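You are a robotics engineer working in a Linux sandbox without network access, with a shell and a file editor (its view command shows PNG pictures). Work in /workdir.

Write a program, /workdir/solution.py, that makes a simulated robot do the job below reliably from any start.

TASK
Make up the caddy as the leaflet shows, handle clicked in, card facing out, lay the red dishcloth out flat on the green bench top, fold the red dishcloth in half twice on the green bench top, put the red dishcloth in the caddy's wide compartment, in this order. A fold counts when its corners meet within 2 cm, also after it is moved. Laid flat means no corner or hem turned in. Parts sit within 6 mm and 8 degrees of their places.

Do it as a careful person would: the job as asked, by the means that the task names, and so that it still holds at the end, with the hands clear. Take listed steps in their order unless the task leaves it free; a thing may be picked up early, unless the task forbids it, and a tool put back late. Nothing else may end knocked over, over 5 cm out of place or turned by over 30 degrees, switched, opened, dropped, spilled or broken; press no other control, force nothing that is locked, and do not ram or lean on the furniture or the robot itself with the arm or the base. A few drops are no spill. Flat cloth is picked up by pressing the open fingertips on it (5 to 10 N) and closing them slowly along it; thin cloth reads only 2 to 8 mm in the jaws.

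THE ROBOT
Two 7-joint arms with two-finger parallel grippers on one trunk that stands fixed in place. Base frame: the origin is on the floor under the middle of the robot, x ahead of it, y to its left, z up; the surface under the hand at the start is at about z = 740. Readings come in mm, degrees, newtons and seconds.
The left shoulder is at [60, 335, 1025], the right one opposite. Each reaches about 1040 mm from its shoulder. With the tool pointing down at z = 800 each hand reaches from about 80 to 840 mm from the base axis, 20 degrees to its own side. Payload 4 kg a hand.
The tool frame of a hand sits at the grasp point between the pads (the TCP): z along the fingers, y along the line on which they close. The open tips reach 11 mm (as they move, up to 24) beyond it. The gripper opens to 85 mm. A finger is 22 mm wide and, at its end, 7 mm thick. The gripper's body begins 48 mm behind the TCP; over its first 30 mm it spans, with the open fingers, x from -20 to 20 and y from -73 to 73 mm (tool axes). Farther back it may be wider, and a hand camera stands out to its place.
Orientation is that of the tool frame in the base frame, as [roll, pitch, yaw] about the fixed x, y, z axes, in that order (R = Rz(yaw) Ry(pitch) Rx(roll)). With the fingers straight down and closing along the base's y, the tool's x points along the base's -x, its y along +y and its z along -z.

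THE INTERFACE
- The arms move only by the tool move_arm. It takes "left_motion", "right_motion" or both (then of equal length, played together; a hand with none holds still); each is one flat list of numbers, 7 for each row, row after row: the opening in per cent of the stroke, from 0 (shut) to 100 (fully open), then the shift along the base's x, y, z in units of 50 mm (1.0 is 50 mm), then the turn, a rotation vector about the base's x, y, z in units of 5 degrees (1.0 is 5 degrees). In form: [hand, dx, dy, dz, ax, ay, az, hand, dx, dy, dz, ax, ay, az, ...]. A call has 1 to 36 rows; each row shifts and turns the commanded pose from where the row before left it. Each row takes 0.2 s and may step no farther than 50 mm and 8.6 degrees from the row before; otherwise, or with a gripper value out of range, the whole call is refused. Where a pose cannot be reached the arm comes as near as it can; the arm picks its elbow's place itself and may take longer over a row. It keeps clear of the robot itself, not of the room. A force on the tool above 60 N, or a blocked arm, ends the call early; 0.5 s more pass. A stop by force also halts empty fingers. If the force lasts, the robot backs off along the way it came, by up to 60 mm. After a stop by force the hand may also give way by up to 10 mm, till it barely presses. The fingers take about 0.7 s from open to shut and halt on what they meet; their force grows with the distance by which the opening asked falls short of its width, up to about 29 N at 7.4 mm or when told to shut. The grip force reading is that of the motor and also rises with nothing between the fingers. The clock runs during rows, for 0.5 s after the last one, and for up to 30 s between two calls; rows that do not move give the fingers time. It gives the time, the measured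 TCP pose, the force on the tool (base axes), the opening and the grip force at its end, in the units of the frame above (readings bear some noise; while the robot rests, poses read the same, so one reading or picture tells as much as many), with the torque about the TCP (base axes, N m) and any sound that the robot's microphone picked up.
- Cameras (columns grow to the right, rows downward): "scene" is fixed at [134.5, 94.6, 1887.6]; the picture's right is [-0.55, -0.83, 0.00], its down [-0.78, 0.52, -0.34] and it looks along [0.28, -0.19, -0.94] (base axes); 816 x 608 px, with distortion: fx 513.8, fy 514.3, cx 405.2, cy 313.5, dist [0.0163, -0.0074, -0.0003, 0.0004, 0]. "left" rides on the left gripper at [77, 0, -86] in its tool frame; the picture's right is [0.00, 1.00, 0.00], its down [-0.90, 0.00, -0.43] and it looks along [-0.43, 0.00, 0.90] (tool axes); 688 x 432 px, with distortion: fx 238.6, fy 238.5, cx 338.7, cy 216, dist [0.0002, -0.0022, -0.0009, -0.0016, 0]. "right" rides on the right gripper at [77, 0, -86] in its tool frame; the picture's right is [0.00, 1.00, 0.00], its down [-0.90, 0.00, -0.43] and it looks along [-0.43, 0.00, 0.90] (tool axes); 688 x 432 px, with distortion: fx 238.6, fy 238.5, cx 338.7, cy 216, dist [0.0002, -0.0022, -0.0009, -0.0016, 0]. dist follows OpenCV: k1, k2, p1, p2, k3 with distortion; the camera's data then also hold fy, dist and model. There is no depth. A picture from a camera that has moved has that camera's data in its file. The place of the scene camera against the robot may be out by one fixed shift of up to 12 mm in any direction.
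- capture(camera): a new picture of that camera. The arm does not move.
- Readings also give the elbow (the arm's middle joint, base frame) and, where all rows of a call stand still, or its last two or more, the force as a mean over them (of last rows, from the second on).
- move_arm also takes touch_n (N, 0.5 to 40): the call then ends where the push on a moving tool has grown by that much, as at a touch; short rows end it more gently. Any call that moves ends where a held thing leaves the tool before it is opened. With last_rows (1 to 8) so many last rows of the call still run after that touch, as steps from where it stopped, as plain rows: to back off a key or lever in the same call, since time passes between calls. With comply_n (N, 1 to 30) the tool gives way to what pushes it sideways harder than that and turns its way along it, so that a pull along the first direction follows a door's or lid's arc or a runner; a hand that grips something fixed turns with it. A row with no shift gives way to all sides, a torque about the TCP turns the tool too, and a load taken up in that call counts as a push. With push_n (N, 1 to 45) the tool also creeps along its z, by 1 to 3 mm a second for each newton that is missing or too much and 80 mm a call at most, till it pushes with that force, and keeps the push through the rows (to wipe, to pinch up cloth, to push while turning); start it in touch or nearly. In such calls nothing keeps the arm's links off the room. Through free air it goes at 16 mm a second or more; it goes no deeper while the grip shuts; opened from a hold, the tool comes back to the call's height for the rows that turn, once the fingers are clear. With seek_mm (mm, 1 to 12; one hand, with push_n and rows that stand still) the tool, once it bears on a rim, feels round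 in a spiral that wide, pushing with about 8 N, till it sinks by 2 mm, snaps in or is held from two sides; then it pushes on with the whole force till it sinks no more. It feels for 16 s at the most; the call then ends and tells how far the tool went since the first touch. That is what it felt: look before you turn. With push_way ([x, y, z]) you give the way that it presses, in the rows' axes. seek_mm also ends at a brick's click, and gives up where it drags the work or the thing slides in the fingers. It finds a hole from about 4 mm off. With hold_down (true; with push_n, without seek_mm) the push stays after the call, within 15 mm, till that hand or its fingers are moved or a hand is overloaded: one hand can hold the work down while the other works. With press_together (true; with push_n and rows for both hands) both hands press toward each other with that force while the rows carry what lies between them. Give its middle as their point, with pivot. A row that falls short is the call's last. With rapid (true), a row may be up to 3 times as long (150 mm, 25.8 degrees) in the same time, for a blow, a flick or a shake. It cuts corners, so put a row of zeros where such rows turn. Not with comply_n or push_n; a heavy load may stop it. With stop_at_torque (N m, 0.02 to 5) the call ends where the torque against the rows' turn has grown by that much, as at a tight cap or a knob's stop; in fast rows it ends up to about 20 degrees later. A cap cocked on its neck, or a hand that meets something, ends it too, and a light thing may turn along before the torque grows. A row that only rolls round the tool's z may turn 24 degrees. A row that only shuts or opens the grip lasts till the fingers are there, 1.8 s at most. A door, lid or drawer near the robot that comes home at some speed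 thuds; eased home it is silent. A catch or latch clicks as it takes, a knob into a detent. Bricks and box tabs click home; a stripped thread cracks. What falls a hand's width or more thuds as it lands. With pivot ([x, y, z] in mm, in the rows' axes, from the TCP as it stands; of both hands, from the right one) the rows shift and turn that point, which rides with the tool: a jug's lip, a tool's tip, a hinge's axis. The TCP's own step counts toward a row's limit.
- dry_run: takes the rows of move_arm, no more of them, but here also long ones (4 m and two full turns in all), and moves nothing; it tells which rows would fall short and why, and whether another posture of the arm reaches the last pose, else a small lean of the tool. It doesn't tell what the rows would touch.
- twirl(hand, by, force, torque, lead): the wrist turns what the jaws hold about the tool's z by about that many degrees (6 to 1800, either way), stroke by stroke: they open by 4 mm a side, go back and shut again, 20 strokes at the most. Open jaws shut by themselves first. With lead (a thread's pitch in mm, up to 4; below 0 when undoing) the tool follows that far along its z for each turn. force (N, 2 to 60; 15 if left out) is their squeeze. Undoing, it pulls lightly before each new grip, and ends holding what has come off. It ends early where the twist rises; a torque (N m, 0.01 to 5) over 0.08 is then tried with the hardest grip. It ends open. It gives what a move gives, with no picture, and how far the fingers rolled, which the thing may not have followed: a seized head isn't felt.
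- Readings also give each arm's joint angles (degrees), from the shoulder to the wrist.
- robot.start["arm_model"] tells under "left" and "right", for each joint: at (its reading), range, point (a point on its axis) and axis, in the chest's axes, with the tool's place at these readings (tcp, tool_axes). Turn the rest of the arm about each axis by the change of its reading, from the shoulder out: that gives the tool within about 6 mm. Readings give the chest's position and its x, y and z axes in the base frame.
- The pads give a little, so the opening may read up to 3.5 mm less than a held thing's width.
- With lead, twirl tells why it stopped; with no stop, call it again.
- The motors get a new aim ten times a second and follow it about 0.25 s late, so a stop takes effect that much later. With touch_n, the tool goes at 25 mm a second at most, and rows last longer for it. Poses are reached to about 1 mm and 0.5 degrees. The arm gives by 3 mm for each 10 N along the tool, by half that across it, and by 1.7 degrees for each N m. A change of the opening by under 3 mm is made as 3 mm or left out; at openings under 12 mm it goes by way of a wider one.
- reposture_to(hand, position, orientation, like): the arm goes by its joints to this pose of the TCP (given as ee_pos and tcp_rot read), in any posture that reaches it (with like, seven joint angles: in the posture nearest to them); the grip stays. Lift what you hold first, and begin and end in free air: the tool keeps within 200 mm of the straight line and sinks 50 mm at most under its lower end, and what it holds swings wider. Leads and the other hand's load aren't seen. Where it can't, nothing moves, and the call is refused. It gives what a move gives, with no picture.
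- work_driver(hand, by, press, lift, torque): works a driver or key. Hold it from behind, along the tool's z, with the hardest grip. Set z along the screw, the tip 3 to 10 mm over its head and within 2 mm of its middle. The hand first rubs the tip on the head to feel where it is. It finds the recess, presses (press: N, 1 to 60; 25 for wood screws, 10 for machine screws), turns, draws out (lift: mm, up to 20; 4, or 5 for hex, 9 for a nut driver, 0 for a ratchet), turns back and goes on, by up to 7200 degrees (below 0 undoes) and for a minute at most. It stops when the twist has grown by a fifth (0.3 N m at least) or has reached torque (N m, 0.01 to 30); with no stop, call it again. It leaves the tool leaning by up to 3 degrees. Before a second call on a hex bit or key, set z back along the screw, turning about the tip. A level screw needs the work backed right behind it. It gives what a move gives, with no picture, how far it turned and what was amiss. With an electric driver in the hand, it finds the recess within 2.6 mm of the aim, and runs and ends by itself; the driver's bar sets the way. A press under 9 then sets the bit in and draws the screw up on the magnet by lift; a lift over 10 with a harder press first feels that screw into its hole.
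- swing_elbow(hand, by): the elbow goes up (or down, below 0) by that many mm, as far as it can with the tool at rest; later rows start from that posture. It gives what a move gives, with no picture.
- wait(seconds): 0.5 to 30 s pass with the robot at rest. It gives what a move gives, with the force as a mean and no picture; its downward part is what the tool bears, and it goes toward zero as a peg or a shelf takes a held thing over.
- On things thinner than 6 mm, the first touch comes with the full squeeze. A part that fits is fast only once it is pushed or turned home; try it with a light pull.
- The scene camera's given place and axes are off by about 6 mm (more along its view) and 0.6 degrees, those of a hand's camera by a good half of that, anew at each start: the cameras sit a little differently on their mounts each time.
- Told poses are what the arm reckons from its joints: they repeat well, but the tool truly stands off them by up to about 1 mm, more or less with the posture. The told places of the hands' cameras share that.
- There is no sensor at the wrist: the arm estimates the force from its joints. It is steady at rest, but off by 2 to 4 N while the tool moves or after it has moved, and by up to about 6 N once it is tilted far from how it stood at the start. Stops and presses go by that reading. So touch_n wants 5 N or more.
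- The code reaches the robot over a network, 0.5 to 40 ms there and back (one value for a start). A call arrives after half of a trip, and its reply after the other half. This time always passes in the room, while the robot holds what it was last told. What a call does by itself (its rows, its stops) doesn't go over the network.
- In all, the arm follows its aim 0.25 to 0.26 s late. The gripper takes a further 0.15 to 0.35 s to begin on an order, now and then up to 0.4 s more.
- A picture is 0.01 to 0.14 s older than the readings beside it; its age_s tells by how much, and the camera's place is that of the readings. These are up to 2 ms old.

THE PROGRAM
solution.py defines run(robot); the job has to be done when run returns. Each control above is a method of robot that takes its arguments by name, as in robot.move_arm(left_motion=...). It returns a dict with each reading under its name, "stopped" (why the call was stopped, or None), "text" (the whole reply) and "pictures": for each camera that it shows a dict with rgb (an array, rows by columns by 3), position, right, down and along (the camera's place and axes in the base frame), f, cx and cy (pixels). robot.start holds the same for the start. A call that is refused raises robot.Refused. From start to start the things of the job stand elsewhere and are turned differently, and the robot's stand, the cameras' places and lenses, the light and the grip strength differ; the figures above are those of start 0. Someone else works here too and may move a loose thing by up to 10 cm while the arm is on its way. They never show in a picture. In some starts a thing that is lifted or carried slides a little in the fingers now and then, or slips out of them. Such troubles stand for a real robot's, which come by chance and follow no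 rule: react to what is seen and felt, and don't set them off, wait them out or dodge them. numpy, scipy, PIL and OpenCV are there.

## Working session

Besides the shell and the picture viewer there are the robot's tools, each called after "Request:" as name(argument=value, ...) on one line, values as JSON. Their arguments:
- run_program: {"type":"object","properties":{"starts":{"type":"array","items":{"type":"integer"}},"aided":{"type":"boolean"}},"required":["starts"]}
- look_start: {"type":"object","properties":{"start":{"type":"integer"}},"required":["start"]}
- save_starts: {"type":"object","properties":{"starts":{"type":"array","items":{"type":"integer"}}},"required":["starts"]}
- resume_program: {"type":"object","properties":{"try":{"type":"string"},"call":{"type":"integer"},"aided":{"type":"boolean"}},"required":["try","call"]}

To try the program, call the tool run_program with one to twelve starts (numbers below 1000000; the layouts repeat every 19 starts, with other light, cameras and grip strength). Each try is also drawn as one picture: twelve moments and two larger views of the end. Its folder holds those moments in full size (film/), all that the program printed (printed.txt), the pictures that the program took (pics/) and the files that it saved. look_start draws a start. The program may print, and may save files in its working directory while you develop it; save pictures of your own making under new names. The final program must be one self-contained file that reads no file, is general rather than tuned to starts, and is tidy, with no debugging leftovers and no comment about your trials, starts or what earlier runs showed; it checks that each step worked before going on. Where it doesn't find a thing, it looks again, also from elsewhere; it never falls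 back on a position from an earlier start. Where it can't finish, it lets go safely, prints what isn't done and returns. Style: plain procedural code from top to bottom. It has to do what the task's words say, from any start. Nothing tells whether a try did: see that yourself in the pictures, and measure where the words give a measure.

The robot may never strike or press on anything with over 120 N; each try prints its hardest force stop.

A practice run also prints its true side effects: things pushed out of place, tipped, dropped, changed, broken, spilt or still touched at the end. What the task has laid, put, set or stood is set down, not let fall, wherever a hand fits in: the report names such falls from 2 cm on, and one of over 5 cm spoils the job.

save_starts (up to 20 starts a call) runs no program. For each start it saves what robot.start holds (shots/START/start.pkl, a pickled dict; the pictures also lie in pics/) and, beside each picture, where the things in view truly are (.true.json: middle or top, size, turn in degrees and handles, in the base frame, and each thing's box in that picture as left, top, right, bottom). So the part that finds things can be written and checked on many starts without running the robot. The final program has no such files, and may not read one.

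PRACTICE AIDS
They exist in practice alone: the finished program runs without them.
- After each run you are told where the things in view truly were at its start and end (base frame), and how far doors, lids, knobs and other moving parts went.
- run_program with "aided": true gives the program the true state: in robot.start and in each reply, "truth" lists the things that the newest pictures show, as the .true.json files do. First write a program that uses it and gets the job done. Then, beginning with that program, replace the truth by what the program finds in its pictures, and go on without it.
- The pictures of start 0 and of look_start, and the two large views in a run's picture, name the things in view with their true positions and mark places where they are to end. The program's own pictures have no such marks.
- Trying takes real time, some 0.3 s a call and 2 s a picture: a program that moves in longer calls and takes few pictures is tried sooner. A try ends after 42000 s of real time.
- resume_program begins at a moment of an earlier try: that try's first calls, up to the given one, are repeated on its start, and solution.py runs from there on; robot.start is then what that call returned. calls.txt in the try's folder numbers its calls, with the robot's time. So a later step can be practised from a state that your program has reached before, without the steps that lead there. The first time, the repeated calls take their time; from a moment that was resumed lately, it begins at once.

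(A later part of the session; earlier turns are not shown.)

```bash
cd /workdir
cp -r src src_026; cat dev/v5.py; cat src/d_see_parts.py; cat dev/mock.py | head -80; cat dev/mkstate.py
```

```text
import sys; sys.path.insert(0,'/workdir')
from dev.viz import *
m=lib()
for run in sorted(glob.glob('runs/026_start*'))+['runs/029_start10']:
    for r in shots(run):
        t=tr(r,'red dishcloth')
        if 'view_cloth' not in r['who'] or t['lies_open']<0.93: continue
        p=pic(r); c=m.see_cloth(p,np.array(t['centre'][:2]))
        if not c['whole']: continue
        oc=np.array(t['own_corners']); d=[np.linalg.norm((oc[i]-oc[i-1])[:2]) for i in range(4)]
        tips=np.array([k['tip'] for k in c['corners']]).reshape(-1,2); sides=np.sort([np.linalg.norm(a-b) for k,a in enumerate(tips) for b in tips[:k]])
        e=[abs(np.linalg.norm(q-np.roll(q,1,0),axis=1)-m.CHECK).max() for q in c['checks']]
        print(run[5:],r['n'],'true %.2f side %d cz %d top %d'%(t['lies_open'],min(d),oc[:,2].max()-740,t['top_z']-740),'| area %.3f checks %d worst %.1f'%(c['area']/290**2,len(c['checks']),max(e)),[int(k['flaw']) for k in c['corners']],sides.astype(int) if len(tips)==4 else '')


# ---------------------------------------------------------------- seeing rigid things

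def on(place, xy):
    """A point or points of a thing's own frame on the bench; a place is x, y and yaw."""
    xy = np.asarray(xy, float)
    return place[:2] + xy[..., :1] * heading(place[2]) + xy[..., 1:2] * heading(place[2] + 90)


def edge(start, end, outward, drop, spacing=7.0):
    """Samples of a straight edge: point, tangent, outward way, and the height of the side below it."""
    start, end = np.array(start, float), np.array(end, float)
    count = max(2, int(np.linalg.norm(end - start) / spacing))
    return [[*point, *unit(end - start), *outward, drop] for point in np.linspace(start, end, count)]


def box(half_x, half_y, z, drop, corner=3.0):
    ends = [edge((s * half_x, corner - half_y, z), (s * half_x, half_y - corner, z), (s, 0, 0), drop, min(7, half_y / 3))
            for s in (-1, 1)]
    sides = [edge((corner - half_x, s * half_y, z), (half_x - corner, s * half_y, z), (0, s, 0), drop) for s in (-1, 1)]
    return sum(ends + sides, [])


def ring(x, y, z, radius, drop, outward=1):
    ways = [heading(angle) for angle in range(0, 360, 15)]
    return [[x + radius * w[0], y + radius * w[1], z, *left_of(w), 0, *(outward * w), 0, drop] for w in ways]


def outline_of(name):
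    """A thing's edges over its foot, the colour that sets it off, and the contrast to be expected."""
    if name == "caddy":
        edges = [e for e in box(154.3, 104.5, 40, 40, 14) if not (abs(e[0] - 50) < 56 and e[7])]
        edges += edge((18, 135.2, 36), (82, 135.2, 36), (0, 1, 0), 36)
        return np.array(edges), "teal", 0.25
    if name == "insert":
        edges = box(40, 98, 30, 30) + sum((ring(HOLE_X, y, 30, r, 2, -1) for y, r in HOLES.values()), [])
        return np.array(edges), "white", 0.4
    if name == "handle":
        edges = edge((-3, -52, 130), (-3, 52, 130), (0, 0, 1), 0)
        for s in (-1, 1):
            edges += edge((0, s * 91.5, 40), (0, s * 91.5, 80), (0, s, 0), 0, 4)
            edges += edge((-2, s * 59, 94), (-2, s * 59, 122), (0, s, 0), 0, 4)
            edges += edge((-2, s * 66, 85), (-2, s * 86, 85), (0, 0, 1), 0)
        return np.array(edges), "teal", 0.3
    if name == "card":
        ends = [edge((x, 0, 38), (x, 0, 50), (np.sign(x), 0, 0), 0, 3) for x in (-45, 45)]
        return np.array(sum(ends, []) + edge((-42, 0, 55), (42, 0, 55), (0, 0, 1), 0)), "pale", 0.2
    edges, colour, contrast = {"brush": (ring(0, 0, 45, 21.5, 3), "wood", 0.1),
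                               "tub": (ring(0, 0, 99, 23.5, 20), "white", 0.4),
                               "bottle": (ring(0, 0, 128, 12.3, 10), "white", 0.5),
                               "pad": (box(31, 10, 49, 20), "green", 0.25)}[name]
    return np.array(edges), colour, contrast


def colour_map(picture, colour):
    """How much each pixel has of a colour, measured against the brightness round it."""
    rgb = cv2.GaussianBlur(picture["rgb"].astype(np.float32), (0, 0), 0.7)
    return rgb @ np.float32(COLOURS[colour]) / (cv2.GaussianBlur(rgb.mean(2), (0, 0), 8) + 10)


def placed(edges, place, foot):
    """The points, tangents and outward ways of edges in the base frame."""
    turn = turn_matrix([0, 0, place[2]])
    return edges[:, :3] @ turn.T + [place[0], place[1], foot], edges[:, 3:6] @ turn.T, edges[:, 6:9] @ turn.T


def search(picture, name, foot, near, radius, turn):
    """The place, within a radius and a turn of another, at which a thing's outline shows best."""
    edges, colour, contrast = outline_of(name)
    image = colour_map(picture, colour)[:picture["free rows"] + 10]
    size = np.linalg.norm(edges[:, :2], axis=1).max()
    step = 4.0 if size > 150 else 1.5
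    margin, count = int(size / step) + 4, 2 * int(radius / step) + 1
    half = (margin + count // 2) * step
    plans, best = {}, (-1.0, near)

    def window(point):
        z = round(point[2])
        if z not in plans:
            plans[z] = plan_view(picture, image, near, half, z, step, np.nan)
        j, i = margin + np.round(point[:2] / step).astype(int)
        return plans[z][i:i + count, j:j + count]

    for yaw in near[2] + np.linspace(-turn, turn, 2 * int(np.radians(turn) * size / step / 2) + 1):
        points, _, outward = placed(edges[::1 + len(edges) // 80], [0, 0, yaw], foot)
        steps = [window(p - 1.6 * step * w) - window(p + 1.6 * step * w) for p, w in zip(points, outward)]
        score = np.nan_to_num(np.clip(np.array(steps) / contrast, -1, 1)).mean(0)
        i, j = np.unravel_index(score.argmax(), score.shape)
        if score[i, j] > best[0]:
            best = score[i, j], np.array([*(near[:2] + step * (np.array([j, i]) - count // 2)), yaw])
    return best[1]


def find_edges(picture, image, edges, place, foot, reach, contrast):
    """For the edges that the camera sees free: which they are, their normals, and the pixels where they lie."""
    points, tangent, outward = placed(edges, place, foot)
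    pixels = project(picture, points)
    normal = (project(picture, points + tangent) - pixels)[:, ::-1] * [1, -1]
    normal *= np.sign(np.sum(normal * (project(picture, points + outward) - pixels), 1))[:, None]
    normal /= np.linalg.norm(normal, axis=1)[:, None] + 1e-9
    to_camera = picture["position"] - points
    free = edges[:, 9] * np.sum(to_camera * outward, 1) < 0.6 * to_camera[:, 2]
    free &= (np.abs(pixels[:, 0] - picture["cx"]) < 330) & (pixels[:, 1] > 5) & (pixels[:, 1] < picture["free rows"])
    ticks = np.arange(-reach - 1, reach + 1.1, 0.25)
    lines = (pixels[:, None] + ticks[:, None] * normal[:, None]).astype(np.float32)
    profile = cv2.remap(image, lines[..., 0], lines[..., 1], cv2.INTER_CUBIC)
    fall, ticks = profile[:, :-8] - profile[:, 8:], ticks[4:-4]
    peak = fall.argmax(1)
    weights = np.clip(fall - 0.7 * fall.max(1)[:, None], 1e-9, None) * (np.abs(ticks - ticks[peak, None]) < 2)
    seen = free & (fall.max(1) > 0.3 * contrast) & (peak > 0) & (peak < len(ticks) - 1)
    offset = weights @ ticks / weights.sum(1)
    return seen, normal[seen], (pixels + offset[:, None] * normal)[seen], free.sum()


def fit(pictures, name, foot, place, calibrate=False):
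    """Fits a thing's outline to pictures: its place, the share of its edges that agree, and the camera's mount."""
    edges, colour, contrast = outline_of(name)
    images = [colour_map(picture, colour) for picture in pictures]
    leeway = np.array([200, 200, 50, 1.0] + ([3, 3, 3, 0.2, 0.2, 0.2] if calibrate else []))
    change = np.zeros(len(leeway))

    def views(change):
        return [remounted(picture, change[4:]) if calibrate else picture for picture in pictures]

    def misses(change):
        points = placed(edges, place + change[:3], foot)[0]
        return np.concatenate([np.sum((project(view, points[seen]) - pixels) * normal, 1) + change[3]
                               for view, (seen, normal, pixels, _) in zip(views(change), found)])

    for reach in (9, 6, 3, 2) if calibrate else (5, 3, 2):
        found = [find_edges(view, image, edges, place + change[:3], foot, reach, contrast)
                 for view, image in zip(views(change), images)]
        change = least_squares(lambda c: np.append(misses(c), c / leeway), change, loss="soft_l1", f_scale=0.3).x
    share = np.sum(np.abs(misses(change)) < 1) / max(sum(f[3] for f in found), len(edges) / 3)
    return place + change[:3], share, change[4:]


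def spot(picture, name, foot, near, radius, turn):
    """A thing's place in a picture, or None where it does not show well."""
    turn = 0 if name in HOLES else turn
    place, share, _ = fit([picture], name, foot, search(picture, name, foot, near, radius, turn))
    print("spot", name, place, "%.2f" % share, ERR(name, place))
    if name in HOLES:
        place[2] = near[2]
    return place if share > 0.55 else None


def locate(hand, name, foot, near):
    """Finds a thing from close above; where it does not show, from higher up and from other sides."""
    aim, turn, z = VIEWS[name]
    height = foot + outline_of(name)[0][:, 2].mean()
    views = [(0, 0, 100, 15), (0, 90, 170, 60), (-45, 60, 170, 90), (45, 60, 170, 90)]
    for _ in range(6):
        swing, rise, radius, leeway = views[0]
        picture = look(hand, [*on(near, aim), height], z + rise, near[2] + turn + swing)
        place = spot(picture, name, foot, near, radius, leeway)
        if place is None:
            views = views[1:] + views[:1]
        elif rise or np.linalg.norm((place - near)[:2]) > 25:
            near, views = place, sorted(views, key=lambda view: view[1])
        else:
            return place
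    raise Trouble(f"the {name} is not to be seen")


def calibrate(hand, caddy):
    """Finds how a hand's camera sits on its mount, and the caddy's place, from five views of its rim."""
    views = [((0, 100), 960, 180), ((0, -60), 1000, 180), ((0, -10), 930, 90), ((0, 60), 960, 10), ((50, 90), 910, 110)]
    for _ in range(3):
        pictures = [look(hand, [*(caddy[:2] + shift), BENCH_Z + 40], z, 180 + SIDE_OF[hand] * (yaw - 180))
                    for shift, z, yaw in views]
        place, share, mount = fit(pictures, "caddy", BENCH_Z, caddy, calibrate=True)
        print("calibrate", hand, place, "%.2f" % share, mount, ERR("caddy", place))
        if share > 0.7:
            state["mount"][hand] = mount
            return place
        caddy = locate(hand, "caddy", BENCH_Z, caddy)
    raise Trouble("the caddy is not to be seen")


def bench_corner(picture):
    """The bench top's front right corner, a finger's breadth inside of where its green begins."""
    def first_rise(slope):
        return np.flatnonzero(slope > 0.4 * slope.max())[0] + 15

    red, green, blue = np.moveaxis(picture["rgb"].astype(np.float32) + 20, 2, 0)
    middle, half = np.array([400, -400]), 400
    plan = plan_view(picture, np.log(green * green / (red * blue)), middle, half, BENCH_Z)
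    along_y, along_x = np.gradient(cv2.GaussianBlur(np.clip(plan, 0, 0.25), (0, 0), 4))
    front = 170 + first_rise(np.median(along_x[400:750, 170:450], 0))
    return middle - half + [front, 100 + first_rise(np.median(along_y[100:500, front + 20:front + 250], 1))]
"""kinematic mock: python dev/mock.py START"""
import sys, os, pickle, json, runpy, numpy as np, cv2
sys.path.insert(0, '/workdir')
from scipy.spatial.transform import Rotation as Rot
from dev.viz import project
class Refused(Exception): pass
class Mock:
    Refused = Refused
    def __init__(s, i):
        s.start = pickle.load(open(f'/workdir/shots/{i}/start.pkl', 'rb'))
        T = {}
        for c in ['scene', 'left', 'right']:
            for t in json.load(open(f'/workdir/shots/{i}/pics/000_{c}.true.json'))['things']: T[t['name']] = t
        s.T = T; s.start['truth'] = list(T.values()); s.t = 0
        s.p = {h: np.array(s.start[h + '_ee_pos']) for h in ('left', 'right')}
        s.R = {h: Rot.from_euler('xyz', s.start[h + '_tcp_rot'], degrees=True).as_matrix() for h in s.p}
        s.w = {h: 85. for h in s.p}; s.yaw = {h: 0. if s.start[h + '_joint angles'][6] * (1 if h == 'left' else -1) > 0 else 360. for h in s.p}
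    def reply(s, stopped=None):
        r = dict(stopped=stopped, text='', time_s=s.t, pictures={}, truth=s.start['truth'])
        for h in s.p:
            sh = np.array([60, 335 if h == 'left' else -335, 1025]); d = s.p[h] - sh
            j7 = np.degrees(np.arctan2(d[1], d[0])) + 180 - s.yaw[h]
            r.update({h + '_ee_pos': list(s.p[h]), h + '_tcp_rot': list(Rot.from_matrix(s.R[h]).as_euler('xyz', degrees=True)), h + '_wrist_force': [0, 0, 0], h + '_mean force': [0, 0, 0], h + '_moment': [0, 0, 0], h + '_width': max(s.w[h], 2.5), h + '_grasp_force': 0, h + '_joint angles': [0] * 6 + [j7 * (1 if h == 'left' else -1)]})
        return r
    def move_arm(s, left_motion=None, right_motion=None, **kw):
        for h, m in (('left', left_motion), ('right', right_motion)):
            if m is None: continue
            m = np.array(m).reshape(-1, 7); k = 3 if kw.get('rapid') else 1
            assert 1 <= len(m) <= 36
            for r in m:
                if not (np.linalg.norm(r[1:4]) <= k + 1e-6 and np.linalg.norm(r[4:]) * 5 <= 8.6 * k and 0 <= r[0] <= 100): raise Refused(str(r))
                s.p[h] = s.p[h] + r[1:4] * 50; s.R[h] = Rot.from_rotvec(r[4:] * 5, degrees=True).as_matrix() @ s.R[h]; s.w[h] = r[0] * .85; s.yaw[h] += r[6] * 5
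                if kw.get('touch_n') and s.p[h][2] < 765: s.p[h][2] = 765
            sh = np.array([60, 335 if h == 'left' else -335, 1025]); d = s.p[h] - sh
            st = np.linalg.norm(d - 310 * s.R[h][:, 2]); j7 = np.degrees(np.arctan2(d[1], d[0])) + 180 - s.yaw[h]
            if st > 715 or abs(j7) > 165: print('  WARN', h, s.p[h].round(), 'stretch %.0f j7 %.0f' % (st, j7))
        s.t += len(left_motion or right_motion) / 7 * .2 + .5
        return s.reply()
    def reposture_to(s, hand, position, orientation, like=None):
        s.p[hand] = np.array(position); s.R[hand] = Rot.from_euler("xyz", orientation, degrees=True).as_matrix(); s.yaw[hand] = 180.; return s.reply()
    def dry_run(s, left_motion=None, right_motion=None):
        for m in (left_motion, right_motion):
            m = np.array(m).reshape(-1, 7); print('  dry rows', len(m), 'length %.0f turn %.0f' % (np.linalg.norm(m[:, 1:4], axis=1).sum() * 50, np.linalg.norm(m[:, 4:], axis=1).sum() * 5)); assert len(m) <= 36
        return dict(text='fine', stopped=None)
    def wait(s, seconds): s.t += seconds; return s.reply()
    def capture(s, camera):
        p = dict(s.start['pictures'][camera])
        if camera != 'scene':
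            R = s.R[camera]; p.update(position=s.p[camera] + R @ [77, 0, -86], right=R @ [0, 1, 0], down=R @ [-.903, 0, -.43], along=R @ [-.43, 0, .903])
            im = np.zeros((432, 688, 3), np.uint8); im[:] = (130, 160, 150)
            c = np.array(s.T['red dishcloth']['centre']); c[2] = 741
            q = c + np.array([[125, 125, 0], [125, -125, 0], [-125, -125, 0], [-125, 125, 0]]) @ Rot.from_euler('z', 10, degrees=True).as_matrix()
            cv2.fillPoly(im, [project(p, q).astype(np.int32)], (200, 70, 70)); p['rgb'] = im
        return dict(stopped=None, text='', pictures={camera: p}, truth=s.start['truth'])
if __name__ == '__main__':
    os.makedirs('/tmp/mock', exist_ok=True); os.chdir('/tmp/mock'); os.system('rm -f *')
    m = Mock(int(sys.argv[1])); runpy.run_path('/workdir/solution.py')['run'](m)
    print('sim time', m.t); os.system('tail -%s log.txt | cut -c1-200' % (sys.argv[2] if len(sys.argv) > 2 else 12))
"""mkstate.py run call -> dev/st.py with the state of that try"""
import sys,re; sys.path.insert(0,'/workdir')
from dev.viz import *
run='runs/'+sys.argv[1].replace('_','_start'); n=int(sys.argv[2])
s=next(l for l in open(run+'/log.txt') if 'STATE' in l).split('STATE ')[1].replace('array','np.array')
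c=[tr(r,'red dishcloth') for r in recs(run) if r['n']<=n and tr(r,'red dishcloth')][-1]
open('dev/st.py','w').write('''
def restore(robot):
    dev_init(robot); state.update(%s); state["cloth"] = np.array(%s)
def OC(): return np.array(T("red dishcloth")["own_corners"])
'''%(s.strip(),c['centre'][:2]))
```

```bash
cd /workdir; python dev/v5.py 2>&1 | cut -c1-150
```

```text
026_start0 87 true 1.00 side 289 cz 1 top 10 | area 0.994 checks 36 worst 5.7 [3, 6, 6, 10] [277 281 285 287 394 406]
026_start1 140 true 0.98 side 287 cz 1 top 9 | area 1.015 checks 36 worst 6.0 [4, 5, 6, 10] [284 291 291 292 405 414]
026_start10 71 true 0.93 side 222 cz 4 top 17 | area 0.963 checks 35 worst 10.1 [3, 4, 5] 
026_start10 78 true 0.94 side 221 cz 4 top 16 | area 0.968 checks 35 worst 10.6 [3, 4, 4] 
026_start10 94 true 0.98 side 250 cz 5 top 21 | area 1.020 checks 36 worst 15.3 [4, 5, 8] 
026_start10 103 true 1.00 side 255 cz 5 top 11 | area 1.028 checks 36 worst 25.8 [3, 5, 8] 
026_start10 119 true 0.98 side 251 cz 3 top 12 | area 1.018 checks 36 worst 15.5 [5, 5, 5] 
026_start10 126 true 1.00 side 253 cz 3 top 11 | area 1.028 checks 36 worst 15.0 [4, 5, 7] 
026_start10 142 true 1.00 side 258 cz 3 top 15 | area 1.026 checks 36 worst 14.7 [3, 4, 4] 
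026_start10 149 true 0.99 side 258 cz 3 top 12 | area 1.033 checks 36 worst 20.5 [3, 4, 5] 
026_start12 79 true 0.93 side 237 cz 1 top 20 | area 1.001 checks 33 worst 8.0 [2, 4, 7] 
026_start12 95 true 1.00 side 292 cz 1 top 7 | area 1.074 checks 36 worst 3.3 [4, 5, 5, 5] [293 295 295 297 416 418]
026_start14 109 true 0.96 side 265 cz 17 top 17 | area 1.012 checks 36 worst 14.9 [5, 6, 11, 11] [280 284 290 297 405 409]
026_start16 88 true 0.95 side 271 cz 2 top 15 | area 0.976 checks 34 worst 13.7 [3, 5, 9] 
026_start16 96 true 0.93 side 258 cz 1 top 15 | area 0.916 checks 30 worst 13.7 [4, 8] 
026_start16 112 true 1.00 side 292 cz 5 top 8 | area 1.016 checks 36 worst 5.2 [4, 4, 5, 7] [285 288 288 290 405 409]
026_start18 76 true 0.94 side 225 cz 2 top 14 | area 1.002 checks 35 worst 11.6 [3, 4, 5] 
026_start18 83 true 0.95 side 225 cz 2 top 12 | area 1.004 checks 35 worst 9.9 [4, 5, 6] 
026_start18 99 true 0.99 side 277 cz 5 top 9 | area 1.048 checks 36 worst 6.6 [4, 5, 7, 10] [290 293 295 298 415 417]
026_start3 90 true 0.97 side 263 cz 1 top 24 | area 1.024 checks 35 worst 6.7 [3, 4, 7] 
026_start3 99 true 0.98 side 271 cz 7 top 15 | area 1.035 checks 36 worst 15.3 [3, 6, 6, 12] [274 288 288 291 393 415]
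026_start3 134 true 0.98 side 287 cz 15 top 15 | area 1.050 checks 36 worst 5.5 [3, 3, 6, 7] [290 292 292 295 406 420]
026_start5 73 true 0.97 side 256 cz 2 top 18 | area 1.000 checks 35 worst 8.6 [3, 8, 12] 
026_start5 100 true 0.98 side 266 cz 3 top 9 | area 1.006 checks 36 worst 16.6 [6, 7, 10] 
026_start5 111 true 0.98 side 260 cz 3 top 16 | area 1.012 checks 36 worst 15.6 [5, 9, 10] 
026_start5 127 true 0.97 side 264 cz 2 top 9 | area 1.011 checks 36 worst 19.8 [6, 6] 
026_start5 140 true 0.98 side 264 cz 2 top 10 | area 1.006 checks 36 worst 27.7 [6, 6, 6] 
026_start5 156 true 0.99 side 265 cz 2 top 9 | area 1.021 checks 36 worst 22.2 [5, 5, 6] 
026_start5 163 true 0.99 side 265 cz 2 top 11 | area 1.015 checks 36 worst 37.1 [4, 5, 6] 
026_start6 99 true 0.95 side 276 cz 6 top 20 | area 0.963 checks 33 worst 15.0 [6, 6, 7] 
026_start6 125 true 0.99 side 289 cz 8 top 13 | area 1.008 checks 36 worst 5.7 [5, 7, 7, 11] [282 284 285 287 399 407]
026_start8 89 true 0.97 side 261 cz 1 top 18 | area 0.998 checks 35 worst 9.0 [4, 6, 10] 
026_start8 99 true 0.98 side 265 cz 1 top 12 | area 1.012 checks 36 worst 9.4 [4, 5, 8] 
026_start8 115 true 0.96 side 264 cz 1 top 13 | area 0.991 checks 36 worst 10.5 [5, 7, 11, 12] [274 281 283 287 385 410]
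026_start8 131 true 0.97 side 265 cz 2 top 14 | area 1.003 checks 36 worst 7.0 [4, 4, 9, 10] [276 282 288 292 392 412]
026_start8 147 true 0.97 side 276 cz 1 top 13 | area 1.001 checks 36 worst 7.1 [4, 6, 6, 8] [270 285 286 293 395 407]
026_start8 164 true 0.97 side 287 cz 2 top 8 | area 1.014 checks 36 worst 5.0 [6, 6, 7, 7] [283 286 287 288 403 405]
029_start10 2 true 0.98 side 250 cz 5 top 21 | area 1.018 checks 36 worst 14.1 [4, 6, 7] 
029_start10 39 true 1.00 side 291 cz 2 top 8 | area 1.033 checks 36 worst 7.3 [2, 7, 10] 
```

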